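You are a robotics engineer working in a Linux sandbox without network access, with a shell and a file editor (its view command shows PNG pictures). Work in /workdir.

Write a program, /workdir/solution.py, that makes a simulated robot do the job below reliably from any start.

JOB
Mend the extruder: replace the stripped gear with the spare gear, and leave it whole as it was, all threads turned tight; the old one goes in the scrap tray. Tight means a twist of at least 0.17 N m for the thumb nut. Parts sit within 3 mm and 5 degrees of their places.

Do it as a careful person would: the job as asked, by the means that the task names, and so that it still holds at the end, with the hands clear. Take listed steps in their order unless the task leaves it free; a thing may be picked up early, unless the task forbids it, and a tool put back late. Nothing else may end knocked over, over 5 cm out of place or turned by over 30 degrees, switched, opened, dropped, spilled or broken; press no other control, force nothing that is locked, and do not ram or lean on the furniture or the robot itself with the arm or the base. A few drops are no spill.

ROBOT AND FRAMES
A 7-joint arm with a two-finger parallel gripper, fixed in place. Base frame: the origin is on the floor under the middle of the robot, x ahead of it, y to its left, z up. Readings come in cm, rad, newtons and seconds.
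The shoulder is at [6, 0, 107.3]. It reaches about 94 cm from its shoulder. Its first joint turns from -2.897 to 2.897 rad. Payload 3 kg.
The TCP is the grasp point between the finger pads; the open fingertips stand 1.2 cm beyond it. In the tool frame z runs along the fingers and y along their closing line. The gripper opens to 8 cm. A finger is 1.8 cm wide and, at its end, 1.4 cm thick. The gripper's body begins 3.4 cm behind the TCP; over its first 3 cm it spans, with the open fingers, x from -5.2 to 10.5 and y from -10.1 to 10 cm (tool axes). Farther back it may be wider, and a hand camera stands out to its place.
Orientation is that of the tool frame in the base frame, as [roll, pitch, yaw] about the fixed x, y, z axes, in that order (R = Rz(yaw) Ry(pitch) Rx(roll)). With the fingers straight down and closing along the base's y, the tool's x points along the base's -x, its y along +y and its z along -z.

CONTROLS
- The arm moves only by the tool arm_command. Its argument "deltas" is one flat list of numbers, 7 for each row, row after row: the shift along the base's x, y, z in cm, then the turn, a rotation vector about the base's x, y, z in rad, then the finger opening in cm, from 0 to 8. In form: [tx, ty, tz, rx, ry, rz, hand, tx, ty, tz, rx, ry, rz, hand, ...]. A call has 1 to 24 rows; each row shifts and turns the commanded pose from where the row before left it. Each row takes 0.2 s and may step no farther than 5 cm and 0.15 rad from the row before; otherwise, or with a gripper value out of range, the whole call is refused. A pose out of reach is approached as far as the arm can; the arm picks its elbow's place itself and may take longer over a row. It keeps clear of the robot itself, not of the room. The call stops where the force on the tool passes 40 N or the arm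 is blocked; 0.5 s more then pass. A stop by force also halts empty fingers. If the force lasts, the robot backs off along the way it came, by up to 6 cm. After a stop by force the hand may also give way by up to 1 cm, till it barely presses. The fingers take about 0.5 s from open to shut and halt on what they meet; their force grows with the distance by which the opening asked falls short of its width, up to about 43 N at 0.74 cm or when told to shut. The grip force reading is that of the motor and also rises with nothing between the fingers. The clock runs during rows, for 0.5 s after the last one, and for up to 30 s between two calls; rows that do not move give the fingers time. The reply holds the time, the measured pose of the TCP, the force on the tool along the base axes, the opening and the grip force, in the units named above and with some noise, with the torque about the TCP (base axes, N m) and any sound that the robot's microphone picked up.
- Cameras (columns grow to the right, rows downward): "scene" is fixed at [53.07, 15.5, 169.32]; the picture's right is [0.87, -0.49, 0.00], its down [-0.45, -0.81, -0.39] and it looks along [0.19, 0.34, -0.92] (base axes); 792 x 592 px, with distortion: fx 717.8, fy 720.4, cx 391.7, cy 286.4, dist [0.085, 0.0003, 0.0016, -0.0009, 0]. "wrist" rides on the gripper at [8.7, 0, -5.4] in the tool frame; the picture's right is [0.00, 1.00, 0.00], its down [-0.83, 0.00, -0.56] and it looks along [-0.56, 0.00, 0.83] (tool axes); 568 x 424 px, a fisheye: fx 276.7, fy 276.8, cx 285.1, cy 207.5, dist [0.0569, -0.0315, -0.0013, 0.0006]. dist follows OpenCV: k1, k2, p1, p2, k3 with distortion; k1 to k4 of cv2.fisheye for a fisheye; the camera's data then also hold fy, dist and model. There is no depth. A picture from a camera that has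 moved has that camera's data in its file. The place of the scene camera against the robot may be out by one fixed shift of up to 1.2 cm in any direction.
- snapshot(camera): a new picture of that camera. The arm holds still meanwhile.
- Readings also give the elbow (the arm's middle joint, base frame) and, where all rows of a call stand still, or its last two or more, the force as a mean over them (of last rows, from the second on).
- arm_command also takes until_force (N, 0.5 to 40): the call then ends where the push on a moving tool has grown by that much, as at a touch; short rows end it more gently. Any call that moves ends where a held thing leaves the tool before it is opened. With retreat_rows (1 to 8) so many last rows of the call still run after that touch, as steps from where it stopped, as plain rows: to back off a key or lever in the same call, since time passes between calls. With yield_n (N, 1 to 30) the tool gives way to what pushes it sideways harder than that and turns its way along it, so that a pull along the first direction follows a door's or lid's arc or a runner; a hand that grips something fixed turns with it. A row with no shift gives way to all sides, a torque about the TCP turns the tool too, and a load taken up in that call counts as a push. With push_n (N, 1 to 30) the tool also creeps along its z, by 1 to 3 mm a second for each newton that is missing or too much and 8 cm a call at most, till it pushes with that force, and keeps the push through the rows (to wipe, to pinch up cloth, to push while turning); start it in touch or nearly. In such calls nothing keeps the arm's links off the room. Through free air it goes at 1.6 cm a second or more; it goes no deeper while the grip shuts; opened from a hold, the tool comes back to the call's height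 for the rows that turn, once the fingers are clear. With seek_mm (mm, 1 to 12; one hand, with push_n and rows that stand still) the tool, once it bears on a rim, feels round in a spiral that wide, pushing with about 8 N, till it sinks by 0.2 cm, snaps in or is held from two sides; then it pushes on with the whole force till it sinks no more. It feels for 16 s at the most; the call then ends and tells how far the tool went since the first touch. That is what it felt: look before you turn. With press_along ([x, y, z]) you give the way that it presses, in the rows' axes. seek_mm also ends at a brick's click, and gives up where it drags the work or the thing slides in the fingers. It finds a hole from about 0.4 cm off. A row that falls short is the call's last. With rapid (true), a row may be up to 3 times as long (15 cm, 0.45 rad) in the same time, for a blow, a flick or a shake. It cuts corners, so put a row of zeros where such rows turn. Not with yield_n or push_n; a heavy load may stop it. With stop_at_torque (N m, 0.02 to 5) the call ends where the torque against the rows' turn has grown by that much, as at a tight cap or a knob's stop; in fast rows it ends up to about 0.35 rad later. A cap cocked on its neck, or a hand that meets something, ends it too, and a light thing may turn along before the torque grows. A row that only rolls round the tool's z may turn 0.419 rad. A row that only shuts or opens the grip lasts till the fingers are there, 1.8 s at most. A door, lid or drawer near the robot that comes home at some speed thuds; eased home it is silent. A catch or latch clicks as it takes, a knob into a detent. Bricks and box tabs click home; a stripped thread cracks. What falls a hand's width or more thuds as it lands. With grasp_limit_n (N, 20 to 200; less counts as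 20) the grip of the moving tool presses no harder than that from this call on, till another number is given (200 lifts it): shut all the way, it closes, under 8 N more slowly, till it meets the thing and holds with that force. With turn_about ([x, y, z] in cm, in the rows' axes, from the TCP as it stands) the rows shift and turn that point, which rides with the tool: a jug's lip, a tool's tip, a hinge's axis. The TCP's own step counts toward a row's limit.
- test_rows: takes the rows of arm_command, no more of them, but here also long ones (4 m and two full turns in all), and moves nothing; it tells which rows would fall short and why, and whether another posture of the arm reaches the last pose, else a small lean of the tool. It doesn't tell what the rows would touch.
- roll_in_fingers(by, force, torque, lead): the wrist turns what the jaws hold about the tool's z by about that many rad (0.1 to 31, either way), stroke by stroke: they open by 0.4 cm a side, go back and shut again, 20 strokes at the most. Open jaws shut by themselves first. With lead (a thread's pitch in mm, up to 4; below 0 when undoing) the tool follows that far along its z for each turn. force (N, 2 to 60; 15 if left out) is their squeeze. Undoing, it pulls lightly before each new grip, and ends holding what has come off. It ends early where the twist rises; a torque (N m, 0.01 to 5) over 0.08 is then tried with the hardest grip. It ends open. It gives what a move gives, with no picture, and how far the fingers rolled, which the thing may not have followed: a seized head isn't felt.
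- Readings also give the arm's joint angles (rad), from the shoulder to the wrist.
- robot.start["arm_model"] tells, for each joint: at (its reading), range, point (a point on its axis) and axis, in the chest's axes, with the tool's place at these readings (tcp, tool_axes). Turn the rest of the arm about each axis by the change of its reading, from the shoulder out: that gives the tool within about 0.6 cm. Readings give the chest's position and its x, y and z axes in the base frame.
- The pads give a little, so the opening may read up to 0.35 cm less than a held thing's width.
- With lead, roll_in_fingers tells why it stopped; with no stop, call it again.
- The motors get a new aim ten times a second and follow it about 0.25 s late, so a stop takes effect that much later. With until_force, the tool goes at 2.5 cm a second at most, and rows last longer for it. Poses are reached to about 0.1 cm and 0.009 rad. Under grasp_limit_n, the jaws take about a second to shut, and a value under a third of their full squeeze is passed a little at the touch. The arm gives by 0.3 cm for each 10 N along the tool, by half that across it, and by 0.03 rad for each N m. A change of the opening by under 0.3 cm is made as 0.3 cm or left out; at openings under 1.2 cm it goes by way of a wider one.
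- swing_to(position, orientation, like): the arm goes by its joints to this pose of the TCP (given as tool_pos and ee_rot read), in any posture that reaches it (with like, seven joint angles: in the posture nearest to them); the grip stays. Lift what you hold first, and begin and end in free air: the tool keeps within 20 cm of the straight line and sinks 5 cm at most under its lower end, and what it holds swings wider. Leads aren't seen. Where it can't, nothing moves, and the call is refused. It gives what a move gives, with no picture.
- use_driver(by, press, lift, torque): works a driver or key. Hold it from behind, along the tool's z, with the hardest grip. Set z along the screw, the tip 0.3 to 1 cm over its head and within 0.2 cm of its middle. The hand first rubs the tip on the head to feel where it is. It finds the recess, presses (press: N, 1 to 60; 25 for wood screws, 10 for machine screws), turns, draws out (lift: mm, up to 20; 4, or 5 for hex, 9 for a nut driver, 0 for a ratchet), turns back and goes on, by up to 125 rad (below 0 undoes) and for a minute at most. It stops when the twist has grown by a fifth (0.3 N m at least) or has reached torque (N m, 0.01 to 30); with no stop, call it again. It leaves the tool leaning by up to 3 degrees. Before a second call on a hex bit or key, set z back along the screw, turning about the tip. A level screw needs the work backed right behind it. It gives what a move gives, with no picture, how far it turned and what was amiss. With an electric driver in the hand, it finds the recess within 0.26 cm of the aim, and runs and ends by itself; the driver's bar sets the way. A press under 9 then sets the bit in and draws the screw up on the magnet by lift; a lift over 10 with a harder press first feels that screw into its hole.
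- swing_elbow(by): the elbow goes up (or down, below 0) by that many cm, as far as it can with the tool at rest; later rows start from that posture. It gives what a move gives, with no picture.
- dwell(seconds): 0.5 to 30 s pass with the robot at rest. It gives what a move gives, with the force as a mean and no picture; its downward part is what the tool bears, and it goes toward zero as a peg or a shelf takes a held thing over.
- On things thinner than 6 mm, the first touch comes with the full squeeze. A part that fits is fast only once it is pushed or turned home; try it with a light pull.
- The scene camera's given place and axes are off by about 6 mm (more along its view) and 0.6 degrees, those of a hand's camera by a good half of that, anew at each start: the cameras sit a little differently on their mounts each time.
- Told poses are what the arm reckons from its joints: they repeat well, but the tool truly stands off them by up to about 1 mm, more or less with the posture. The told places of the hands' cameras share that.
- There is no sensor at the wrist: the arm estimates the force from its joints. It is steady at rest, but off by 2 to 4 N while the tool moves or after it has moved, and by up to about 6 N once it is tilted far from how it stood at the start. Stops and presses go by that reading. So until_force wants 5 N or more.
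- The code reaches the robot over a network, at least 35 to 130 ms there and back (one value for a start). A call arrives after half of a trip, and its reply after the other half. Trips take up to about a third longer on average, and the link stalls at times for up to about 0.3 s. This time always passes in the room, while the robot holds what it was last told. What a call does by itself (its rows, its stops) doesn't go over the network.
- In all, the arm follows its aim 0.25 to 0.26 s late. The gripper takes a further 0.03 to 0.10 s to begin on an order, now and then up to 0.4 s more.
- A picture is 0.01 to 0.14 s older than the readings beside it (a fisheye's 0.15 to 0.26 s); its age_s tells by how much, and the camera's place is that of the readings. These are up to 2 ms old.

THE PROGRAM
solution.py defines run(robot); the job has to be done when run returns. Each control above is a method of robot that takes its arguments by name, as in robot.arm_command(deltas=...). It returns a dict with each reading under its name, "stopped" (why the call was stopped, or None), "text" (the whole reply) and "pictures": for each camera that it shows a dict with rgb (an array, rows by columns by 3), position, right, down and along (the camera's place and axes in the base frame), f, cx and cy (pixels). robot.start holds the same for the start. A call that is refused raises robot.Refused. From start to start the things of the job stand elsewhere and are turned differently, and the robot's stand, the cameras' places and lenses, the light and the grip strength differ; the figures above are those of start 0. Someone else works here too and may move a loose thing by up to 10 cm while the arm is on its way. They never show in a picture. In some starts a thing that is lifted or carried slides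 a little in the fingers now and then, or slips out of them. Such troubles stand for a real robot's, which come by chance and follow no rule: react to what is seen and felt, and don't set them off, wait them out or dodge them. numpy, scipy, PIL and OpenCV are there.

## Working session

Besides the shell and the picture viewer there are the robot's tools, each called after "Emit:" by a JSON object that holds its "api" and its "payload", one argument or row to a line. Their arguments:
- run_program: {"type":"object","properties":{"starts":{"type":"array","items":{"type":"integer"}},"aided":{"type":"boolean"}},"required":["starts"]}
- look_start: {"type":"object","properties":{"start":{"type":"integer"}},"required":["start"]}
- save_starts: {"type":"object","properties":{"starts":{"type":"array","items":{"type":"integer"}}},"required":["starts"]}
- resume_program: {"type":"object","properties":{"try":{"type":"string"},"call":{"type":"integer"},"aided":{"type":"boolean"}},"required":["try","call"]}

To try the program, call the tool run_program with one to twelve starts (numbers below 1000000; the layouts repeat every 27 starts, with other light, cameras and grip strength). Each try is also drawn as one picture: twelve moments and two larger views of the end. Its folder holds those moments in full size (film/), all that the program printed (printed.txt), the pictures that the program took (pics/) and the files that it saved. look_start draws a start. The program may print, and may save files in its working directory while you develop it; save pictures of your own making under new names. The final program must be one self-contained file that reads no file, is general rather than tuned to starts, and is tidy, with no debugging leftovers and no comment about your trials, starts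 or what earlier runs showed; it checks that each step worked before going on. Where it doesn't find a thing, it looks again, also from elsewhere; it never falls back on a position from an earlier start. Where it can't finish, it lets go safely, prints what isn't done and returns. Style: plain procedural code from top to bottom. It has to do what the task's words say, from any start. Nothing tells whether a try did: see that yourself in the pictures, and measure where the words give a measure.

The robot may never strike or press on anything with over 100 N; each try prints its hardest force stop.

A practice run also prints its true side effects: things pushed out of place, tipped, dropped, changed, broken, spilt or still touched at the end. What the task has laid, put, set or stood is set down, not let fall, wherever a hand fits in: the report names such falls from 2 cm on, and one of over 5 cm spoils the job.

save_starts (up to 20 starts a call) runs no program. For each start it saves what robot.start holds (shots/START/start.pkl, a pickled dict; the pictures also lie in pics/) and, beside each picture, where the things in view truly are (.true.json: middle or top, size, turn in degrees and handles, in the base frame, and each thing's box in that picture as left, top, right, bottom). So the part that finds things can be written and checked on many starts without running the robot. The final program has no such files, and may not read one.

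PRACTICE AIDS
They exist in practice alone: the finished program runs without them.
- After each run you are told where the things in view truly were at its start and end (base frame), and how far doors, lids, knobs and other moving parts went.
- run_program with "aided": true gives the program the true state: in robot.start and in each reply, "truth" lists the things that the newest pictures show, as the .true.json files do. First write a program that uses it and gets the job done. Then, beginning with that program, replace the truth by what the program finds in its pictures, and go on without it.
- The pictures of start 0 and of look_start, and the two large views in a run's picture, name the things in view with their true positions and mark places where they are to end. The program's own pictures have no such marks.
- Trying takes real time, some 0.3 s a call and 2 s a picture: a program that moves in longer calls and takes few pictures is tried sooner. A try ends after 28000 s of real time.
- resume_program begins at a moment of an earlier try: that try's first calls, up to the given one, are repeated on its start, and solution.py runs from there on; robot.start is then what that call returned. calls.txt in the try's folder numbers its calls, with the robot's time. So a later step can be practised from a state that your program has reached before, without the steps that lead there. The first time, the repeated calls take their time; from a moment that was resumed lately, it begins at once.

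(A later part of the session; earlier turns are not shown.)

Emit:
{"api": "run_program", "payload": {
  "starts": [218,135,136,139,141,142,144,145,147,150,151,154],
  "aided": true
}}

```text
start 218: the program ran to its end; ended at 2354 s after 1217 calls; force stops 0; side effects: none; picture: runs/026_start218/film.png
truly, at the start (base frame, cm): extruder stand middle [24.3, 75.0, 81.5], turned -40.0 degrees; motor pinion middle [21.4, 77.5, 82.5], turned -40.0 degrees; spare gear middle [13.1, 60.0, 77.0], turned 175.0 degrees; drive gear middle [26.2, 73.3, 82.8], turned -40.0 degrees; gear cover middle [24.3, 75.0, 85.5], turned -40.0 degrees; thumb nut middle [19.4, 79.1, 86.6], turned -40.0 degrees; thumb nut middle [29.1, 70.8, 86.6], turned -40.0 degrees; stripped gear middle [23.7, 75.5, 82.6], turned -40.0 degrees; scrap tray top [0.7, 77.1, 76.4], turned -45.0 degrees
truly, at the end (base frame, cm): 
truly, parts that move: bed up button slides from 0 (shut) to 2 (open) mm: -0 at the start, -0 to -0 on the way, -0 at the end; bed down button slides from 0 (shut) to 2 (open) mm: -0 at the start, -0 to -0 on the way, -0 at the end; motors free button slides from 0 (shut) to 2 (open) mm: -0 at the start, -0 to -0 on the way, -0 at the end; stop button slides from 0 (shut) to 2 (open) mm: -0 at the start, -0 to -0 on the way, -0 at the end; fan dial turns from -60 (shut) to 60 (open) degrees: -60 at the start, -60 to -60 on the way, -60 at the end; file dial turns from -30 (shut) to 30 (open) degrees: -30 at the start, -30 to -30 on the way, -30 at the end; print button slides from 0 (shut) to 2 (open) mm: -0 at the start, -0 to -0 on the way, -0 at the end; home button slides from 0 (shut) to 2 (open) mm: -0 at the start, -0 to -0 on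 the way, -0 at the end
Giving up: the same step went wrong again and again.
Not done: the first nut is not fitted; the second nut is not fitted; the cover is not fitted; the second nut is not tight; the first nut is not tight.
real 2254 cpu 171 sim 2354 calls 1218

start 135: the program ran to its end; ended at 159 s after 93 calls; force stops 0; side effects: none; picture: runs/026_start135/film.png
truly, at the start (base frame, cm): extruder stand middle [67.6, 40.4, 81.5], turned -51.0 degrees; motor pinion middle [65.2, 43.4, 82.5], turned -51.0 degrees; spare gear middle [84.4, 35.5, 77.0], turned -51.0 degrees; drive gear middle [69.3, 38.5, 82.8], turned -51.0 degrees; gear cover middle [67.6, 40.4, 85.5], turned -51.0 degrees; thumb nut middle [63.6, 45.4, 86.6], turned -51.0 degrees; thumb nut middle [71.7, 35.5, 86.6], turned -51.0 degrees; stripped gear middle [67.2, 41.0, 82.6], turned -51.0 degrees; scrap tray top [56.0, 56.7, 76.4], turned -169.0 degrees
truly, at the end (base frame, cm): extruder stand middle [67.6, 40.4, 81.5], turned -51.0 degrees; spare gear middle [76.4, 31.1, 77.0], turned -51.0 degrees; drive gear middle [69.3, 38.5, 82.8], turned -51.0 degrees; gear cover middle [67.6, 40.4, 85.5], turned -51.0 degrees; thumb nut middle [63.6, 45.4, 86.6], turned -51.0 degrees; thumb nut middle [71.7, 35.5, 86.6], turned -51.0 degrees; bed up button middle [94.6, 45.7, 81.2], slid to -0.0 (shut 0.0, open 0.2); bed down button middle [96.8, 43.5, 81.2], slid to -0.0 (shut 0.0, open 0.2); motors free button middle [99.0, 41.3, 81.2], slid to -0.0 (shut 0.0, open 0.2); stop button middle [101.3, 39.0, 81.2], slid to -0.0 (shut 0.0, open 0.2); home button middle [97.8, 49.0, 81.2], slid to -0.0 (shut 0.0, open 0.2); fan dial middle [103.4, 36.1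, 81.8], turned to -60.0 degrees (shut -60.0, open 60.0); heat button middle [100.1, 46.7, 81.2], slid to -0.0 (shut 0.0, open 0.2); feed button middle [102.3, 44.5, 81.2], slid to -0.0 (shut 0.0, open 0.2); file dial middle [105.9, 33.6, 81.8], turned to -30.0 degrees (shut -30.0, open 30.0); print button middle [104.5, 42.3, 81.2], slid to -0.0 (shut 0.0, open 0.2)
truly, parts that move: kitchen scale tare button slides from 0 (shut) to 2 (open) mm: -0 at the start, -0 to -0 on the way, -0 at the end; bed up button slides from 0 (shut) to 2 (open) mm: -0 at the start, -0 to -0 on the way, -0 at the end; bed down button slides from 0 (shut) to 2 (open) mm: -0 at the start, -0 to -0 on the way, -0 at the end; motors free button slides from 0 (shut) to 2 (open) mm: -0 at the start, -0 to -0 on the way, -0 at the end; stop button slides from 0 (shut) to 2 (open) mm: -0 at the start, -0 to -0 on the way, -0 at the end; fan dial turns from -60 (shut) to 60 (open) degrees: -60 at the start, -60 to -60 on the way, -60 at the end; home button slides from 0 (shut) to 2 (open) mm: -0 at the start, -0 to -0 on the way, -0 at the end; heat button slides from 0 (shut) to 2 (open) mm: -0 at the start, -0 to -0 on the way, -0 at the end
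Giving up: the same step went wrong again and again.
Not done: the stripped gear is not in the tray; the spare gear is not fitted.
real 260 cpu 35 sim 158 calls 94

start 136: the program ran to its end; ended at 1159 s after 535 calls; force stops 0; side effects: none; picture: runs/026_start136/film.png
truly, at the start (base frame, cm): extruder stand middle [50.6, 49.6, 81.5], turned -23.0 degrees; motor pinion middle [47.1, 51.1, 82.5], turned -23.0 degrees; spare gear middle [62.1, 24.0, 77.0], turned 65.0 degrees; drive gear middle [53.0, 48.6, 82.8], turned -23.0 degrees; gear cover middle [50.6, 49.6, 85.5], turned -23.0 degrees; thumb nut middle [44.8, 52.2, 86.6], turned -23.0 degrees; thumb nut middle [56.5, 47.1, 86.6], turned -23.0 degrees; stripped gear middle [49.9, 49.9, 82.6], turned -23.0 degrees; scrap tray top [32.5, 59.4, 76.4], turned -45.0 degrees; scrap tray middle [32.5, 59.4, 77.2], turned -45.0 degrees
truly, at the end (base frame, cm): extruder stand middle [50.6, 49.5, 81.5], turned -23.0 degrees; motor pinion middle [47.1, 51.0, 82.5], turned -22.0 degrees; spare gear middle [62.1, 24.0, 77.0], turned 65.0 degrees; drive gear middle [52.9, 48.6, 82.8], turned -23.0 degrees; gear cover middle [50.6, 49.6, 85.5], turned -23.0 degrees; thumb nut middle [44.5, 66.0, 76.7], turned -26.0 degrees; thumb nut middle [74.4, 25.1, 76.7], turned -65.0 degrees; stripped gear middle [49.8, 49.9, 82.6], turned -22.0 degrees; scrap tray top [32.5, 59.4, 76.4], turned -45.0 degrees; fan dial middle [85.7, 39.6, 81.8], turned to -60.0 degrees (shut -60.0, open 60.0); stop button middle [83.6, 42.5, 81.2], slid to -0.0 (shut 0.0, open 0.2); file dial middle [88.2, 37.1, 81.8], turned to -30.0 degrees (shut -30.0, open 30.0); motors free button middle [81.4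, 44.8, 81.2], slid to -0.0 (shut 0.0, open 0.2); bed down button middle [79.2, 47.0, 81.2], slid to -0.0 (shut 0.0, open 0.2); bed up button middle [76.9, 49.2, 81.2], slid to -0.0 (shut 0.0, open 0.2); tangled failed print middle [69.7, 47.0, 76.7], turned -45.0 degrees
truly, parts that move: kitchen scale tare button slides from 0 (shut) to 2 (open) mm: -0 at the start, -0 to -0 on the way, -0 at the end; bed down button slides from 0 (shut) to 2 (open) mm: -0 at the start, -0 to -0 on the way, -0 at the end; motors free button slides from 0 (shut) to 2 (open) mm: -0 at the start, -0 to -0 on the way, -0 at the end; bed up button slides from 0 (shut) to 2 (open) mm: -0 at the start, -0 to -0 on the way, -0 at the end; fan dial turns from -60 (shut) to 60 (open) degrees: -60 at the start, -60 to -60 on the way, -60 at the end; stop button slides from 0 (shut) to 2 (open) mm: -0 at the start, -0 to -0 on the way, -0 at the end; file dial turns from -30 (shut) to 30 (open) degrees: -30 at the start, -30 to -30 on the way, -30 at the end; home button slides from 0 (shut) to 2 (open) mm: -0 at the start, -0 to -0 on the way, -0 at the end
Giving up: the second nut does not stand upright.
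Not done: the stripped gear is not in the tray; the spare gear is not fitted; the first nut is not fitted; the second nut is not fitted; the second nut is not tight; the first nut is not tight.
real 1286 cpu 109 sim 1159 calls 536

start 139: the program ran to its end; ended at 818 s after 378 calls; force stops 0; side effects: none; picture: runs/026_start139/film.png
truly, at the start (base frame, cm): extruder stand middle [57.0, 58.2, 81.5], turned -42.0 degrees; motor pinion middle [54.2, 60.7, 82.5], turned -42.0 degrees; spare gear middle [63.7, 43.9, 77.0], turned -132.0 degrees; drive gear middle [58.9, 56.5, 82.8], turned -42.0 degrees; axle spacer middle [56.5, 58.7, 84.3], turned -42.0 degrees; thrust bearing middle [58.9, 56.5, 84.5], turned -42.0 degrees; gear cover middle [57.0, 58.2, 85.5], turned -42.0 degrees; thumb nut middle [52.3, 62.5, 86.6], turned -42.0 degrees; thumb nut middle [61.8, 53.9, 86.6], turned -42.0 degrees; stripped gear middle [56.5, 58.7, 82.6], turned -42.0 degrees; scrap tray top [39.6, 66.5, 76.4], turned -45.0 degrees
truly, at the end (base frame, cm): extruder stand middle [57.2, 58.2, 81.5], turned -41.0 degrees; motor pinion middle [54.3, 60.7, 82.5], turned -41.0 degrees; spare gear middle [63.7, 43.9, 77.0], turned -132.0 degrees; drive gear middle [54.1, 42.9, 77.2], turned 73.0 degrees; axle spacer middle [68.8, 37.7, 76.7], turned -18.0 degrees; thrust bearing middle [46.1, 52.6, 76.4], turned -136.0 degrees; gear cover middle [73.3, 39.3, 76.4], turned -106.0 degrees; thumb nut middle [38.1, 56.4, 76.7], turned -54.0 degrees; thumb nut middle [65.0, 37.0, 76.7], turned 170.0 degrees; stripped gear middle [56.6, 58.7, 82.6], turned -41.0 degrees; scrap tray top [39.6, 66.5, 76.4], turned -45.0 degrees; tangled failed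 print middle [76.7, 54.1, 76.7], turned -45.0 degrees; bed up button middle [84.0, 56.3, 81.2], slid to -0.0 (shut 0.0, open 0.2); bed down button middle [86.2, 54.1, 81.2], slid to -0.0 (shut 0.0, open 0.2); motors free button middle [88.4, 51.9, 81.2], slid to -0.0 (shut 0.0, open 0.2); stop button middle [90.7, 49.6, 81.2], slid to -0.0 (shut 0.0, open 0.2)
truly, parts that move: bed down button slides from 0 (shut) to 2 (open) mm: -0 at the start, -0 to -0 on the way, -0 at the end; bed up button slides from 0 (shut) to 2 (open) mm: -0 at the start, -0 to -0 on the way, -0 at the end; motors free button slides from 0 (shut) to 2 (open) mm: -0 at the start, -0 to -0 on the way, -0 at the end; fan dial turns from -60 (shut) to 60 (open) degrees: -60 at the start, -60 to -60 on the way, -60 at the end; stop button slides from 0 (shut) to 2 (open) mm: -0 at the start, -0 to -0 on the way, -0 at the end; file dial turns from -30 (shut) to 30 (open) degrees: -30 at the start, -30 to -30 on the way, -30 at the end; home button slides from 0 (shut) to 2 (open) mm: -0 at the start, -0 to -0 on the way, -0 at the end; kitchen scale tare button slides from 0 (shut) to 2 (open) mm: -0 at the start, -0 to -0 on the way, -0 at the end
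Giving up: the same step went wrong again and again.
Not done: the stripped gear is not in the tray; the spare gear is not fitted; the first nut is not fitted; the second nut is not fitted; the cover is not fitted; the spacer is not fitted; the bearing is not fitted; the drive gear is not fitted; the first nut is not tight; the second nut is not tight.
real 1048 cpu 81 sim 818 calls 379

start 141: the program ran to its end; ended at 1388 s after 711 calls; force stops 0; side effects: none; picture: runs/026_start141/film.png
truly, at the start (base frame, cm): extruder stand middle [51.7, 47.9, 81.5], turned 9.0 degrees; motor pinion middle [47.9, 47.3, 82.5], turned 9.0 degrees; spare gear middle [65.7, 39.7, 77.0], turned -110.0 degrees; drive gear middle [54.2, 48.3, 82.8], turned 9.0 degrees; gear cover middle [51.7, 47.9, 85.5], turned 9.0 degrees; thumb nut middle [45.3, 46.9, 86.6], turned 9.0 degrees; thumb nut middle [58.0, 48.9, 86.6], turned 9.0 degrees; stripped gear middle [50.9, 47.8, 82.6], turned 9.0 degrees; scrap tray top [32.5, 59.4, 76.4], turned -45.0 degrees; scrap tray middle [32.5, 59.4, 77.2], turned -45.0 degrees; orange filament spool middle [24.0, 73.5, 79.1], turned -30.0 degrees; tangled failed print middle [69.6, 47.1, 76.7], turned -45.0 degrees
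truly, at the end (base frame, cm): extruder stand middle [51.6, 47.9, 81.5], turned 12.0 degrees; spare gear middle [50.9, 47.7, 82.6], turned 102.0 degrees; drive gear middle [54.1, 48.4, 82.8], turned -168.0 degrees; axle spacer middle [67.4, 37.1, 76.6], turned 15.0 degrees; thrust bearing middle [54.1, 48.4, 84.5], turned -153.0 degrees; gear cover middle [44.5, 64.1, 76.4], turned 75.0 degrees; thumb nut middle [38.2, 53.8, 76.7], turned -80.0 degrees; thumb nut middle [63.0, 31.2, 76.7], turned 42.0 degrees; stripped gear middle [33.0, 58.8, 77.4], turned 135.0 degrees; scrap tray top [32.5, 59.4, 76.4], turned -45.0 degrees; tangled failed print middle [69.6, 47.1, 76.7], turned -45.0 degrees; fan dial middle [85.7, 39.6, 81.8], turned to -60.0 degrees (shut -60.0, open 60.0); file dial middle [88.2, 37.1, 81.8], turned to -30.0 degrees (shut -30.0, open 30.0); heat button middle [82.4, 50.3, 81.2], slid to -0.0 (shut 0.0, open 0.2); home button middle [80.2, 52.5, 81.2], slid to -0.0 (shut 0.0, open 0.2); feed button middle [84.6, 48.0, 81.2], slid to -0.0 (shut 0.0, open 0.2)
truly, parts that move: kitchen scale tare button slides from 0 (shut) to 2 (open) mm: -0 at the start, -0 to -0 on the way, -0 at the end; bed down button slides from 0 (shut) to 2 (open) mm: -0 at the start, -0 to -0 on the way, -0 at the end; motors free button slides from 0 (shut) to 2 (open) mm: -0 at the start, -0 to -0 on the way, -0 at the end; fan dial turns from -60 (shut) to 60 (open) degrees: -60 at the start, -60 to -60 on the way, -60 at the end; bed up button slides from 0 (shut) to 2 (open) mm: -0 at the start, -0 to -0 on the way, -0 at the end; stop button slides from 0 (shut) to 2 (open) mm: -0 at the start, -0 to -0 on the way, -0 at the end; file dial turns from -30 (shut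) to 30 (open) degrees: -30 at the start, -30 to -30 on the way, -30 at the end; home button slides from 0 (shut) to 2 (open) mm: -0 at the start, -0 to -0 on the way, -0 at the end
Giving up: the same step went wrong again and again.
Not done: the first nut is not fitted; the second nut is not fitted; the cover is not fitted; the spacer is not fitted; the first nut is not tight; the second nut is not tight.
real 1499 cpu 101 sim 1388 calls 712

start 142: the program ran to its end; ended at 2889 s after 1483 calls; force stops 0; side effects: none; picture: runs/026_start142/film.png
truly, at the start (base frame, cm): extruder stand middle [52.6, 41.2, 81.5], turned -28.0 degrees; motor pinion middle [49.2, 42.9, 82.5], turned -28.0 degrees; spare gear middle [68.7, 37.6, 77.0], turned 31.0 degrees; drive gear middle [54.8, 40.0, 82.8], turned -28.0 degrees; gear cover middle [52.6, 41.2, 85.5], turned -28.0 degrees; thumb nut middle [46.9, 44.2, 86.6], turned -28.0 degrees; thumb nut middle [58.2, 38.2, 86.6], turned -28.0 degrees; stripped gear middle [51.9, 41.5, 82.6], turned -28.0 degrees; scrap tray top [39.6, 52.3, 76.4], turned -45.0 degrees; scrap tray middle [39.6, 52.3, 77.2], turned -45.0 degrees; orange filament spool middle [31.1, 66.5, 79.1], turned -30.0 degrees
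truly, at the end (base frame, cm): extruder stand middle [52.6, 41.1, 81.5], turned -28.0 degrees; motor pinion middle [49.2, 42.8, 82.5], turned -28.0 degrees; spare gear middle [51.9, 41.4, 82.6], turned 152.0 degrees; drive gear middle [54.8, 39.9, 82.8], turned -17.0 degrees; gear cover middle [52.6, 41.1, 85.5], turned -28.0 degrees; thumb nut middle [46.9, 44.0, 86.6], turned 94.0 degrees; thumb nut middle [58.3, 38.1, 86.6], turned -3.0 degrees; stripped gear middle [39.5, 52.3, 77.4], turned -60.0 degrees; scrap tray top [39.6, 52.3, 76.4], turned -45.0 degrees; scrap tray middle [39.6, 52.3, 77.2], turned -45.0 degrees; tangled failed print middle [76.7, 40.0, 76.7], turned -45.0 degrees; orange filament spool middle [31.1, 66.5, 79.1], turned -30.0 degrees; bed up button middle [84.0, 42.1, 81.2], slid to -0.0 (shut 0.0, open 0.2)
truly, parts that move: kitchen scale tare button slides from 0 (shut) to 2 (open) mm: -0 at the start, -0 to -0 on the way, -0 at the end; bed up button slides from 0 (shut) to 2 (open) mm: -0 at the start, -0 to -0 on the way, -0 at the end; bed down button slides from 0 (shut) to 2 (open) mm: -0 at the start, -0 to -0 on the way, -0 at the end; motors free button slides from 0 (shut) to 2 (open) mm: -0 at the start, -0 to -0 on the way, -0 at the end; stop button slides from 0 (shut) to 2 (open) mm: -0 at the start, -0 to -0 on the way, -0 at the end; fan dial turns from -60 (shut) to 60 (open) degrees: -60 at the start, -60 to -60 on the way, -60 at the end; file dial turns from -30 (shut) to 30 (open) degrees: -30 at the start, -30 to -30 on the way, -30 at the end; home button slides from 0 (shut) to 2 (open) mm: -0 at the start, -0 to -0 on the way, -0 at the end
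The extruder is mended.
real 2891 cpu 190 sim 2889 calls 1484

start 144: the program ran to its end; ended at 1841 s after 992 calls; force stops 0; side effects: fd spacer on the floor; picture: runs/026_start144/film.png
truly, at the start (base frame, cm): extruder stand middle [49.9, 61.4, 81.5], turned 16.0 degrees; motor pinion middle [46.3, 60.4, 82.5], turned 16.0 degrees; spare gear middle [63.9, 37.7, 77.0], turned 144.0 degrees; drive gear middle [52.4, 62.1, 82.8], turned 16.0 degrees; axle spacer middle [49.2, 61.2, 84.3], turned 16.0 degrees; thrust bearing middle [52.4, 62.1, 84.5], turned 16.0 degrees; gear cover middle [49.9, 61.4, 85.5], turned 16.0 degrees; thumb nut middle [43.8, 59.7, 86.6], turned 16.0 degrees; thumb nut middle [56.1, 63.2, 86.6], turned 16.0 degrees; stripped gear middle [49.2, 61.2, 82.6], turned 16.0 degrees; scrap tray top [32.5, 66.5, 76.4], turned -45.0 degrees
truly, at the end (base frame, cm): extruder stand middle [49.2, 60.3, 81.5], turned 16.0 degrees; motor pinion middle [45.6, 59.3, 82.5], turned 15.0 degrees; spare gear middle [48.5, 60.1, 82.6], turned 43.0 degrees; drive gear middle [51.7, 61.0, 82.8], turned 16.0 degrees; thrust bearing middle [51.6, 61.0, 84.5], turned 38.0 degrees; gear cover middle [57.3, 46.3, 76.4], turned 90.0 degrees; thumb nut middle [35.9, 52.7, 76.7], turned -18.0 degrees; thumb nut middle [65.4, 48.1, 76.7], turned -15.0 degrees; stripped gear middle [32.0, 65.8, 77.4], turned 120.0 degrees; scrap tray top [32.5, 66.5, 76.4], turned -45.0 degrees; scrap tray middle [32.5, 66.5, 77.2], turned -45.0 degrees; orange filament spool middle [24.0, 80.6, 79.1], turned -30.0 degrees; extruder leaflet middle [66.1, 83.8, 89.3], turned -45.0 degrees; kitchen scale tare button middle [37.4, 91.9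, 77.9], slid to -0.0 (shut 0.0, open 0.2); tangled failed print middle [69.7, 54.1, 76.7], turned -45.0 degrees
truly, parts that move: bed down button slides from 0 (shut) to 2 (open) mm: -0 at the start, -0 to -0 on the way, -0 at the end; bed up button slides from 0 (shut) to 2 (open) mm: -0 at the start, -0 to -0 on the way, -0 at the end; motors free button slides from 0 (shut) to 2 (open) mm: -0 at the start, -0 to -0 on the way, -0 at the end; stop button slides from 0 (shut) to 2 (open) mm: -0 at the start, -0 to -0 on the way, -0 at the end; fan dial turns from -60 (shut) to 60 (open) degrees: -60 at the start, -60 to -60 on the way, -60 at the end; file dial turns from -30 (shut) to 30 (open) degrees: -30 at the start, -30 to -30 on the way, -30 at the end; home button slides from 0 (shut) to 2 (open) mm: -0 at the start, -0 to -0 on the way, -0 at the end; heat button slides from 0 (shut) to 2 (open) mm: -0 at the start, -0 to -0 on the way, -0 at the end
Giving up: the spacer fell and was not found.
Not done: the first nut is not fitted; the second nut is not fitted; the cover is not fitted; the spacer is not fitted; the second nut is not tight; the first nut is not tight.
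real 1922 cpu 149 sim 1841 calls 993

start 145: the program ran to its end; ended at 471 s after 182 calls; force stops 0; side effects: none; picture: runs/026_start145/film.png
truly, at the start (base frame, cm): extruder stand middle [59.5, 50.8, 81.5], turned -77.0 degrees; motor pinion middle [58.6, 54.5, 82.5], turned -77.0 degrees; spare gear middle [52.4, 29.4, 77.0], turned 162.0 degrees; drive gear middle [60.1, 48.4, 82.8], turned -77.0 degrees; thrust bearing middle [60.1, 48.4, 84.5], turned -77.0 degrees; gear cover middle [59.5, 50.8, 85.5], turned -77.0 degrees; thumb nut middle [58.0, 57.1, 86.6], turned -77.0 degrees; thumb nut middle [60.9, 44.6, 86.6], turned -77.0 degrees; stripped gear middle [59.3, 51.6, 82.6], turned -77.0 degrees; scrap tray top [44.3, 47.2, 76.4], turned -128.0 degrees; scrap tray middle [44.3, 47.2, 77.2], turned -128.0 degrees
truly, at the end (base frame, cm): extruder stand middle [59.3, 50.9, 81.5], turned -76.0 degrees; motor pinion middle [58.4, 54.5, 82.5], turned -76.0 degrees; spare gear middle [52.4, 29.4, 77.0], turned 162.0 degrees; drive gear middle [59.9, 48.4, 82.8], turned -76.0 degrees; thrust bearing middle [59.9, 48.4, 84.5], turned -76.0 degrees; gear cover middle [59.3, 50.9, 85.5], turned -76.0 degrees; thumb nut middle [60.8, 44.6, 86.6], turned -76.0 degrees; stripped gear middle [59.1, 51.6, 82.6], turned -76.0 degrees; scrap tray top [43.9, 47.1, 76.4], turned -129.0 degrees; extruder leaflet middle [82.9, 51.4, 89.3], turned -81.0 degrees; home button middle [73.8, 25.4, 81.2], slid to -0.0 (shut 0.0, open 0.2); bed up button middle [69.2, 25.4, 81.2], slid to -0.0 (shut 0.0, open 0.2); tangled failed print middle [62.5, 29.0, 76.7], turned -90.0 degrees; heat button middle [73.8, 22.3, 81.2], slid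 to -0.0 (shut 0.0, open 0.2); bed down button middle [69.2, 22.3, 81.2], slid to -0.0 (shut 0.0, open 0.2); feed button middle [73.8, 19.1, 81.2], slid to -0.0 (shut 0.0, open 0.2)
truly, parts that move: bed up button slides from 0 (shut) to 2 (open) mm: -0 at the start, -0 to -0 on the way, -0 at the end; bed down button slides from 0 (shut) to 2 (open) mm: -0 at the start, -0 to -0 on the way, -0 at the end; motors free button slides from 0 (shut) to 2 (open) mm: -0 at the start, -0 to -0 on the way, -0 at the end; stop button slides from 0 (shut) to 2 (open) mm: -0 at the start, -0 to -0 on the way, -0 at the end; home button slides from 0 (shut) to 2 (open) mm: -0 at the start, -0 to -0 on the way, -0 at the end; fan dial turns from -60 (shut) to 60 (open) degrees: -60 at the start, -60 to -60 on the way, -60 at the end; heat button slides from 0 (shut) to 2 (open) mm: -0 at the start, -0 to -0 on the way, -0 at the end; kitchen scale tare button slides from 0 (shut) to 2 (open) mm: -0 at the start, -0 to -0 on the way, -0 at the end
Giving up: the same step went wrong again and again.
Not done: the stripped gear is not in the tray; the spare gear is not fitted; the first nut is not fitted; the first nut is not tight.
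real 674 cpu 125 sim 470 calls 183

start 147: the program ran to its end; ended at 1015 s after 459 calls; force stops 0; side effects: none; picture: runs/026_start147/film.png
truly, at the start (base frame, cm): extruder stand middle [64.9, 47.8, 81.5], turned -43.0 degrees; motor pinion middle [62.1, 50.4, 82.5], turned -43.0 degrees; spare gear middle [55.0, 39.9, 77.0], turned -168.0 degrees; drive gear middle [66.8, 46.1, 82.8], turned -43.0 degrees; gear cover middle [64.9, 47.8, 85.5], turned -43.0 degrees; thumb nut middle [60.2, 52.2, 86.6], turned -43.0 degrees; thumb nut middle [69.6, 43.4, 86.6], turned -43.0 degrees; stripped gear middle [64.3, 48.3, 82.6], turned -43.0 degrees; scrap tray top [43.1, 55.9, 76.4], turned -45.0 degrees; scrap tray middle [43.1, 55.9, 77.2], turned -45.0 degrees
truly, at the end (base frame, cm): extruder stand middle [64.8, 47.7, 81.5], turned -43.0 degrees; motor pinion middle [62.0, 50.3, 82.5], turned -43.0 degrees; spare gear middle [55.0, 39.9, 77.0], turned -168.0 degrees; drive gear middle [66.6, 45.9, 82.8], turned -43.0 degrees; gear cover middle [64.8, 47.7, 85.5], turned -43.0 degrees; thumb nut middle [46.0, 44.2, 76.7], turned -87.0 degrees; thumb nut middle [78.3, 23.0, 77.2], turned 18.0 degrees; stripped gear middle [64.2, 48.2, 82.6], turned -43.0 degrees; scrap tray top [43.1, 55.9, 76.4], turned -45.0 degrees; fan dial middle [96.3, 36.1, 81.8], turned to -60.0 degrees (shut -60.0, open 60.0); stop button middle [94.2, 39.0, 81.2], slid to -0.0 (shut 0.0, open 0.2); motors free button middle [92.0, 41.2, 81.2], slid to -0.0 (shut 0.0, open 0.2); file dial middle [98.9, 33.5, 81.8], turned to -30.0 degrees (shut -30.0, open 30.0); tangled failed print middle [80.3, 43.5, 76.7], turned -45.0 degrees; bed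 down button middle [89.8, 43.5, 81.2], slid to -0.0 (shut 0.0, open 0.2); bed up button middle [87.5, 45.7, 81.2], slid to -0.0 (shut 0.0, open 0.2)
truly, parts that move: kitchen scale tare button slides from 0 (shut) to 2 (open) mm: -0 at the start, -0 to -0 on the way, -0 at the end; bed down button slides from 0 (shut) to 2 (open) mm: -0 at the start, -0 to -0 on the way, -0 at the end; bed up button slides from 0 (shut) to 2 (open) mm: -0 at the start, -0 to -0 on the way, -0 at the end; motors free button slides from 0 (shut) to 2 (open) mm: -0 at the start, -0 to -0 on the way, -0 at the end; fan dial turns from -60 (shut) to 60 (open) degrees: -60 at the start, -60 to -60 on the way, -60 at the end; stop button slides from 0 (shut) to 2 (open) mm: -0 at the start, -0 to -0 on the way, -0 at the end; file dial turns from -30 (shut) to 30 (open) degrees: -30 at the start, -30 to -30 on the way, -30 at the end; home button slides from 0 (shut) to 2 (open) mm: -0 at the start, -0 to -0 on the way, -0 at the end
Giving up: the second nut does not stand upright.
Not done: the stripped gear is not in the tray; the spare gear is not fitted; the first nut is not fitted; the second nut is not fitted; the first nut is not tight; the second nut is not tight.
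real 1154 cpu 94 sim 1015 calls 460

start 150: the program ran to its end; ended at 2546 s after 1315 calls; force stops 0; side effects: none; picture: runs/026_start150/film.png
truly, at the start (base frame, cm): extruder stand middle [41.1, 64.8, 81.5], turned -46.0 degrees; motor pinion middle [38.5, 67.5, 82.5], turned -46.0 degrees; spare gear middle [52.6, 34.3, 77.0], turned 121.0 degrees; drive gear middle [42.9, 63.0, 82.8], turned -46.0 degrees; axle spacer middle [40.6, 65.4, 84.3], turned -46.0 degrees; thrust bearing middle [42.9, 63.0, 84.5], turned -46.0 degrees; gear cover middle [41.1, 64.8, 85.5], turned -46.0 degrees; thumb nut middle [36.6, 69.4, 86.6], turned -46.0 degrees; thumb nut middle [45.6, 60.3, 86.6], turned -46.0 degrees; stripped gear middle [40.6, 65.4, 82.6], turned -46.0 degrees; scrap tray top [32.9, 46.6, 76.4], turned 44.0 degrees
truly, at the end (base frame, cm): extruder stand middle [40.9, 64.7, 81.5], turned -45.0 degrees; motor pinion middle [38.2, 67.4, 82.5], turned -45.0 degrees; spare gear middle [48.7, 36.3, 77.5], turned -133.0 degrees; drive gear middle [32.7, 57.9, 77.2], turned -135.0 degrees; axle spacer middle [20.3, 61.2, 76.7], turned -83.0 degrees; thrust bearing middle [25.7, 58.0, 76.4], turned -7.0 degrees; gear cover middle [49.9, 48.8, 76.4], turned -89.0 degrees; thumb nut middle [24.4, 66.3, 76.7], turned 24.0 degrees; thumb nut middle [42.4, 43.2, 76.7], turned 23.0 degrees; stripped gear middle [45.3, 38.1, 77.0], turned -108.0 degrees; scrap tray top [32.7, 46.4, 76.4], turned 45.0 degrees; tangled failed print middle [59.0, 50.6, 76.7], turned -45.0 degrees; scrap tray middle [32.7, 46.4, 77.2], turned 45.0 degrees; bed up button middle [66.3, 52.8, 81.2], slid to -0.0 (shut 0.0, open 0.2); bed down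 button middle [68.6, 50.5, 81.2], slid to -0.0 (shut 0.0, open 0.2); motors free button middle [70.8, 48.3, 81.2], slid to -0.0 (shut 0.0, open 0.2)
truly, parts that move: kitchen scale tare button slides from 0 (shut) to 2 (open) mm: -0 at the start, -0 to -0 on the way, -0 at the end; bed up button slides from 0 (shut) to 2 (open) mm: -0 at the start, -0 to -0 on the way, -0 at the end; bed down button slides from 0 (shut) to 2 (open) mm: -0 at the start, -0 to -0 on the way, -0 at the end; motors free button slides from 0 (shut) to 2 (open) mm: -0 at the start, -0 to -0 on the way, -0 at the end; stop button slides from 0 (shut) to 2 (open) mm: -0 at the start, -0 to -0 on the way, -0 at the end; fan dial turns from -60 (shut) to 60 (open) degrees: -60 at the start, -60 to -60 on the way, -60 at the end; home button slides from 0 (shut) to 2 (open) mm: -0 at the start, -0 to -0 on the way, -0 at the end; heat button slides from 0 (shut) to 2 (open) mm: -0 at the start, -0 to -0 on the way, -0 at the end
Going on, although the same step went wrong again and again.
Giving up: the spare gear does not stand upright.
Not done: the stripped gear is not in the tray; the spare gear is not fitted; the first nut is not fitted; the second nut is not fitted; the cover is not fitted; the spacer is not fitted; the bearing is not fitted; the drive gear is not fitted; the first nut is not tight; the second nut is not tight.
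real 2252 cpu 190 sim 2546 calls 1316

start 151: the program ran to its end; ended at 2487 s after 1377 calls; force stops 1, the hardest at 40 N; side effects: none; picture: runs/026_start151/film.png
truly, at the start (base frame, cm): extruder stand middle [60.0, 38.4, 81.5], turned -34.0 degrees; motor pinion middle [56.9, 40.5, 82.5], turned -34.0 degrees; spare gear middle [44.5, 26.7, 77.0], turned -10.0 degrees; drive gear middle [62.1, 37.0, 82.8], turned -34.0 degrees; gear cover middle [60.0, 38.4, 85.5], turned -34.0 degrees; thumb nut middle [54.7, 41.9, 86.6], turned -34.0 degrees; thumb nut middle [65.4, 34.8, 86.6], turned -34.0 degrees; stripped gear middle [59.4, 38.8, 82.6], turned -34.0 degrees; scrap tray top [66.2, 16.4, 76.4], turned 36.0 degrees; orange filament spool middle [34.6, 48.8, 79.1], turned -30.0 degrees; kitchen scale tare button middle [48.0, 60.1, 77.9], slid to -0.0 (shut 0.0, open 0.2)
truly, at the end (base frame, cm): extruder stand middle [60.1, 38.5, 81.5], turned -34.0 degrees; motor pinion middle [56.9, 40.6, 82.5], turned -34.0 degrees; spare gear middle [59.5, 39.0, 82.6], turned -34.0 degrees; drive gear middle [62.2, 37.1, 82.8], turned -22.0 degrees; axle spacer middle [48.4, 28.9, 76.7], turned -21.0 degrees; thrust bearing middle [68.3, 31.1, 76.4], turned 53.0 degrees; gear cover middle [54.1, 24.5, 76.4], turned -90.0 degrees; thumb nut middle [48.7, 33.0, 76.7], turned -53.0 degrees; thumb nut middle [65.5, 25.0, 76.7], turned 19.0 degrees; stripped gear middle [78.5, 12.0, 77.0], turned -17.0 degrees; scrap tray top [66.2, 16.4, 76.4], turned 36.0 degrees; scrap tray middle [66.2, 16.4, 77.2], turned 36.0 degrees; tangled failed print middle [80.2, 22.3, 76.7], turned -45.0 degrees; extruder leaflet middle [75.8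, 50.4, 89.3], turned -48.0 degrees; bed up button middle [87.5, 24.5, 81.2], slid to -0.0 (shut 0.0, open 0.2); home button middle [90.8, 27.8, 81.2], slid to -0.0 (shut 0.0, open 0.2)
truly, parts that move: kitchen scale tare button slides from 0 (shut) to 2 (open) mm: -0 at the start, -0 to -0 on the way, -0 at the end; bed up button slides from 0 (shut) to 2 (open) mm: -0 at the start, -0 to -0 on the way, -0 at the end; bed down button slides from 0 (shut) to 2 (open) mm: -0 at the start, -0 to -0 on the way, -0 at the end; motors free button slides from 0 (shut) to 2 (open) mm: -0 at the start, -0 to -0 on the way, -0 at the end; home button slides from 0 (shut) to 2 (open) mm: -0 at the start, -0 to -0 on the way, -0 at the end; stop button slides from 0 (shut) to 2 (open) mm: -0 at the start, -0 to -0 on the way, -0 at the end; heat button slides from 0 (shut) to 2 (open) mm: -0 at the start, -0 to -0 on the way, -0 at the end; fan dial turns from -60 (shut) to 60 (open) degrees: -60 at the start, -60 to -60 on the way, -60 at the end
Going on, although the same step went wrong again and again.
Giving up: the same step went wrong again and again.
Not done: the stripped gear is not in the tray; the first nut is not fitted; the second nut is not fitted; the cover is not fitted; the spacer is not fitted; the bearing is not fitted; the first nut is not tight; the second nut is not tight.
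real 2254 cpu 203 sim 2487 calls 1378

start 154: the program ran to its end; ended at 2281 s after 1163 calls; force stops 0; side effects: none; picture: runs/026_start154/film.png
truly, at the start (base frame, cm): extruder stand middle [55.0, 53.4, 81.5], turned -46.0 degrees; motor pinion middle [52.4, 56.1, 82.5], turned -46.0 degrees; spare gear middle [66.8, 31.4, 77.0], turned 72.0 degrees; drive gear middle [56.8, 51.6, 82.8], turned -46.0 degrees; gear cover middle [55.0, 53.4, 85.5], turned -46.0 degrees; thumb nut middle [50.6, 58.0, 86.6], turned -46.0 degrees; thumb nut middle [59.4, 48.8, 86.6], turned -46.0 degrees; stripped gear middle [54.5, 54.0, 82.6], turned -46.0 degrees; scrap tray top [32.5, 59.4, 76.4], turned -45.0 degrees; scrap tray middle [32.5, 59.4, 77.2], turned -45.0 degrees
truly, at the end (base frame, cm): extruder stand middle [54.9, 53.2, 81.5], turned -46.0 degrees; motor pinion middle [52.3, 56.0, 82.5], turned -46.0 degrees; spare gear middle [54.4, 53.8, 82.6], turned -137.0 degrees; drive gear middle [56.7, 51.4, 82.8], turned -46.0 degrees; gear cover middle [54.9, 53.3, 85.5], turned -46.0 degrees; thumb nut middle [50.5, 57.8, 86.6], turned -179.0 degrees; thumb nut middle [59.4, 48.6, 86.6], turned -34.0 degrees; stripped gear middle [32.5, 58.2, 77.4], turned -49.0 degrees; scrap tray top [32.5, 59.4, 76.4], turned -45.0 degrees; scrap tray middle [32.5, 59.4, 77.2], turned -45.0 degrees; tangled failed print middle [69.7, 47.0, 76.7], turned -45.0 degrees; bed up button middle [76.9, 49.2, 81.2], slid to -0.0 (shut 0.0, open 0.2); bed down button middle [79.2, 47.0, 81.2], slid to -0.0 (shut 0.0, open 0.2); extruder leaflet middle [63.7, 74.3, 89.3], turned -43.0 degrees; motors free button middle [81.4, 44.8, 81.2],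 slid to -0.0 (shut 0.0, open 0.2)
truly, parts that move: kitchen scale tare button slides from 0 (shut) to 2 (open) mm: -0 at the start, -0 to -0 on the way, -0 at the end; bed down button slides from 0 (shut) to 2 (open) mm: -0 at the start, -0 to -0 on the way, -0 at the end; motors free button slides from 0 (shut) to 2 (open) mm: -0 at the start, -0 to -0 on the way, -0 at the end; bed up button slides from 0 (shut) to 2 (open) mm: -0 at the start, -0 to -0 on the way, -0 at the end; fan dial turns from -60 (shut) to 60 (open) degrees: -60 at the start, -60 to -60 on the way, -60 at the end; stop button slides from 0 (shut) to 2 (open) mm: -0 at the start, -0 to -0 on the way, -0 at the end; file dial turns from -30 (shut) to 30 (open) degrees: -30 at the start, -30 to -30 on the way, -30 at the end; home button slides from 0 (shut) to 2 (open) mm: -0 at the start, -0 to -0 on the way, -0 at the end
The extruder is mended.
real 2482 cpu 166 sim 2281 calls 1164
```

```bash
cd /workdir && cat > dev/sh.sh <<'E'
#!/bin/bash
# sh.sh run [first] [count]: the recovery lines of a trace
grep -E '>>|!!|salvage|fallen\?|onseat.* 4 |done lay_down|touch.*(salvage|lay_down)' /workdir/runs/$1/trace.txt | grep -v 'salvage.* None$' | sed -E 's/array\(//g; s/np.float64//g; s/  +/ /g; s/Trying again: //; s/ foot [0-9.]+//; s/the commanded pose is now the measured one//' | tail -n +${2:-1} | head -${3:-40} | cut -c1-170
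E
chmod +x dev/sh.sh; for s in 135 139; do echo "== $s"; dev/sh.sh 026_start$s 1 400 | tail -22; done
```

```text
== 135
74 139s !! get_ready/park:spare gear/travel/move None {'heard': 'thud'}
75 142s >> INJECT spare gear [11.9 2.4] z 91.0
75 142s >> slip.
78 143s !! get_ready/retrieve/locate/look_round/move None {'out of reach, approached as far as the arm can': 'row 15 (row 15: the arm is stretched; short by 0.2 cm and 0.
78 147s >> the arm was stopped: out of reach, approached as far as the arm can.
80 148s !! get_ready/retrieve/locate/look_round/move None {'out of reach, approached as far as the arm can': 'row 1 (row 1: the arm is stretched; short by 0.1 cm and 0.10
80 149s >> the arm was stopped: out of reach, approached as far as the arm can.
82 149s !! get_ready/retrieve/locate/look_round/move None {'out of reach, approached as far as the arm can': 'row 1 (row 1: the arm is stretched; short by 0.1 cm and 0.12
82 150s >> the arm was stopped: out of reach, approached as far as the arm can.
84 151s !! get_ready/retrieve/locate/look_round/move None {'out of reach, approached as far as the arm can': 'row 1 (row 1: the arm is stretched; short by 0.1 cm and 0.10
84 152s >> the arm was stopped: out of reach, approached as far as the arm can.
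86 152s !! get_ready/retrieve/locate/look_round/move None {'out of reach, approached as far as the arm can': 'row 1 (row 1: the arm is stretched; short by 0.1 cm and 0.12
86 153s >> the arm was stopped: out of reach, approached as far as the arm can.
88 154s !! get_ready/retrieve/locate/look_round/move None {'out of reach, approached as far as the arm can': 'row 1 (row 1: the arm is stretched; short by 0.1 cm and 0.10
88 155s >> the arm was stopped: out of reach, approached as far as the arm can.
90 156s !! get_ready/retrieve/locate/look_round/move None {'out of reach, approached as far as the arm can': 'row 1 (row 1: the arm is stretched; short by 0.1 cm and 0.10
90 156s >> the arm was stopped: out of reach, approached as far as the arm can.
92 157s !! get_ready/retrieve/locate/look_round/move None {'out of reach, approached as far as the arm can': 'row 1 (row 1: the arm is stretched; short by 0.2 cm and 0.10
92 158s >> the arm was stopped: out of reach, approached as far as the arm can.
92 158s >> Giving up: the same step went wrong again and again.
93 158s >> Not done: the stripped gear is not in the tray; the spare gear is not fitted.
== 139
313 689s salvage drive gear 0.4 ([44.6, 61.8, 78.5]), [5.5 , 0.3 , 6.18, 1. ]))
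328 727s !! retrieve/lay_down/travel/move None {'out of reach, approached as far as the arm can': 'row 17 (row 17: the arm is stretched; short by 0.2 cm and 0.07 rad)'}
328 731s >> the arm was stopped: out of reach, approached as far as the arm can.
331 733s !! retrieve/lay_down/travel/move None {'out of reach, approached as far as the arm can': 'row 1 (row 1: the arm is stretched; short by 0.2 cm and 0.122 rad)'}
331 734s >> the arm was stopped: out of reach, approached as far as the arm can.
334 737s !! retrieve/lay_down/travel/move None {'out of reach, approached as far as the arm can': 'row 1 (row 1: the arm is stretched; short by 0.2 cm and 0.052 rad)'}
334 738s >> the arm was stopped: out of reach, approached as far as the arm can.
336 739s !! retrieve/lay_down/travel/move None {'out of reach, approached as far as the arm can': 'row 1 (row 1: the arm is stretched; short by 0.3 cm and 0.0 rad)'}
336 740s >> the arm was stopped: out of reach, approached as far as the arm can.
339 744s !! retrieve/lay_down/travel/move None {'out of reach, approached as far as the arm can': 'row 1 (row 1: the arm is stretched; short by 0.2 cm and 0.14 rad)'}
339 744s >> the arm was stopped: out of reach, approached as far as the arm can.
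342 747s !! retrieve/lay_down/travel/move None {'out of reach, approached as far as the arm can': 'row 1 (row 1: the arm is stretched; short by 0.2 cm and 0.14 rad)'}
342 748s >> the arm was stopped: out of reach, approached as far as the arm can.
345 750s !! retrieve/lay_down/travel/move None {'out of reach, approached as far as the arm can': 'row 1 (row 1: the arm is stretched; short by 0.2 cm and 0.07 rad)'}
345 751s >> the arm was stopped: out of reach, approached as far as the arm can.
354 768s touch retrieve/lay_down/feel_for_table goal 78.69 [54.91 40.57 79.35] [2.1, -0.9, -0.4]
356 771s done lay_down drive gear [54.88 40.47 90.96] 
365 789s fallen? drive gear [56.5 35.9 76.8 0. ] -> [56.4 35.8 77. ] tilt 180 share 0.92 TRUE [55.2, 39.6, 78.6] tilt 106
365 789s salvage drive gear 0.4 ([56.9, 35.7, 78. ]), [2.88, 0.4 , 6.18, 1. ]))
375 810s >> the fingers did not get hold of the drive gear.
375 810s >> Giving up: the same step went wrong again and again.
378 818s >> Not done: the stripped gear is not in the tray; the spare gear is not fitted; the first nut is not fitted; the second nut is not fitted; the cover is not fitt
```

```bash
cd /workdir && for s in 136 147; do echo "== $s"; dev/sh.sh 026_start$s 1 400 | grep -v 'done lay' | tail -20; done
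```

```text
== 136
290 643s fallen? second nut [68.6 29.1 76.8 0. ] -> [68.4 28.9 76.6] tilt 176 share 0.91 TRUE [68.4, 28.8, 76.7] tilt 180
290 643s salvage second nut 0.4 ([68.3, 29.3, 77.6]), [4.97, 0.4 , 3.76, 1. ]))
323 711s fallen? second nut [71.7 30.2 76.8 0. ] -> [71.8 30.4 77.2] tilt 88 share 0.85 TRUE [72.0, 30.2, 77.2] tilt 90
323 711s salvage second nut 0.4 ([71.6, 30.8, 77.8]), [5.24, 0.4 , 3.76, 1. ]))
354 777s fallen? second nut [73.2 30.5 76.8 0. ] -> [73.3 30.5 76.5] tilt 178 share 0.90 TRUE [73.3, 30.5, 76.7] tilt 0
354 777s salvage second nut 0.4 ([73. , 30.9, 77.6]), [5.24, 0.4 , 3.76, 1. ]))
385 844s fallen? second nut [72.4 30.3 76.8 0. ] -> [72.4 30.4 77.2] tilt 92 share 0.87 TRUE [72.3, 30.5, 77.2] tilt 90
385 844s salvage second nut 0.4 ([72.7, 30. , 77.8]), [2.09, 0.4 , 3.76, 1. ]))
418 911s fallen? second nut [72.8 30.4 76.8 0. ] -> [72.9 30.4 76.6] tilt 176 share 0.91 TRUE [72.9, 30.3, 76.7] tilt 0
418 911s salvage second nut 0.4 ([72.8, 30.8, 77.6]), [4.97, 0.4 , 3.76, 1. ]))
449 978s fallen? second nut [72.1 30.2 76.8 0. ] -> [72.3 30.2 77.2] tilt 91 share 0.87 TRUE [72.2, 30.2, 77.2] tilt 90
449 978s salvage second nut 0.4 ([72.5, 29.8, 77.8]), [2.09, 0.4 , 3.76, 1. ]))
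482 1046s fallen? second nut [72.8 29.7 76.8 0. ] -> [73. 29.8 76.6] tilt 176 share 0.91 TRUE [72.9, 29.8, 76.7] tilt 0
482 1046s salvage second nut 0.4 ([72.8, 30.3, 77.6]), [4.97, 0.4 , 3.76, 1. ]))
513 1112s fallen? second nut [72.1 30.2 76.8 0. ] -> [72.2 30.3 77.2] tilt 92 share 0.86 TRUE [72.2, 30.4, 77.2] tilt 90
513 1112s salvage second nut 0.4 ([72.5, 29.9, 77.8]), [2.09, 0.4 , 3.76, 1. ]))
526 1139s >> Giving up: the second nut does not stand upright.
532 1152s !! stand_down/lay_down/travel/feel_to stopped in row 10: the held thing left the tool;  {}
532 1154s >> the second nut slipped from the fingers.
535 1159s >> Not done: the stripped gear is not in the tray; the spare gear is not fitted; the first nut is not fitted; the second nut is not fitted; the second nut is no
== 147
216 491s onseat second nut 4 None share -0.02 TRUE [66.4, 34.4, 76.7] tilt 0
216 491s fallen? second nut [66.3 34.4 76.8 0. ] -> [66.4 34.4 76.9] tilt 1 share 0.93 TRUE [66.4, 34.4, 76.7] tilt 0
216 491s salvage second nut 0.4 ([66.3, 34.2, 77.9]), [1.18, 0.15, 3.76, 1. ]))
237 540s touch retrieve/lay_down/feel_for_table goal 77.28 [77.39 22.19 77.84] [1.3, 0.0, -0.5]
248 559s fallen? second nut [77.4 22.3 76.8 0. ] -> [77.4 22.3 76.6] tilt 177 share 0.94 TRUE [77.5, 22.3, 76.7] tilt 0
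248 559s salvage second nut 0.4 ([77.4, 22.7, 77.6]), [4.84, 0.4 , 3.76, 1. ]))
279 627s fallen? second nut [77.3 22.8 76.8 0. ] -> [77.4 22.7 76.6] tilt 176 share 0.77 TRUE [77.4, 22.8, 77.2] tilt 90
279 627s salvage second nut 0.4 ([77.3, 23.1, 77.6]), [4.84, 0.4 , 3.76, 1. ]))
310 694s fallen? second nut [77.7 22.4 76.8 0. ] -> [77.6 22.4 76.6] tilt 176 share 0.92 TRUE [77.7, 22.4, 76.7] tilt 180
310 694s salvage second nut 0.4 ([77.6, 22.8, 77.6]), [4.84, 0.4 , 3.76, 1. ]))
341 760s fallen? second nut [77.7 22.8 76.8 0. ] -> [77.8 23. 77.2] tilt 89 share 0.86 TRUE [77.9, 22.9, 77.2] tilt 90
341 760s salvage second nut 0.4 ([77.7, 23.4, 77.8]), [4.97, 0.4 , 3.76, 1. ]))
372 827s fallen? second nut [77.6 22.2 76.8 0. ] -> [77.5 22.3 76.6] tilt 176 share 0.93 TRUE [77.5, 22.4, 76.7] tilt 0
372 827s salvage second nut 0.4 ([77.4, 22.8, 77.6]), [4.84, 0.4 , 3.76, 1. ]))
403 894s fallen? second nut [78.5 22.8 76.8 0. ] -> [78.3 22.8 76.6] tilt 176 share 0.74 TRUE [78.3, 22.9, 77.2] tilt 90
403 894s salvage second nut 0.4 ([78.6, 22.4, 77.6]), [2.09, 0.4 , 3.76, 1. ]))
436 962s fallen? second nut [77.8 22.4 76.8 0. ] -> [77.8 22.3 76.6] tilt 177 share 0.94 TRUE [77.8, 22.3, 76.7] tilt 0
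436 962s salvage second nut 0.4 ([77.7, 22.7, 77.6]), [4.84, 0.4 , 3.76, 1. ]))
450 995s >> Giving up: the second nut does not stand upright.
459 1015s >> Not done: the stripped gear is not in the tray; the spare gear is not fitted; the first nut is not fitted; the second nut is not fitted; the first nut is not
```

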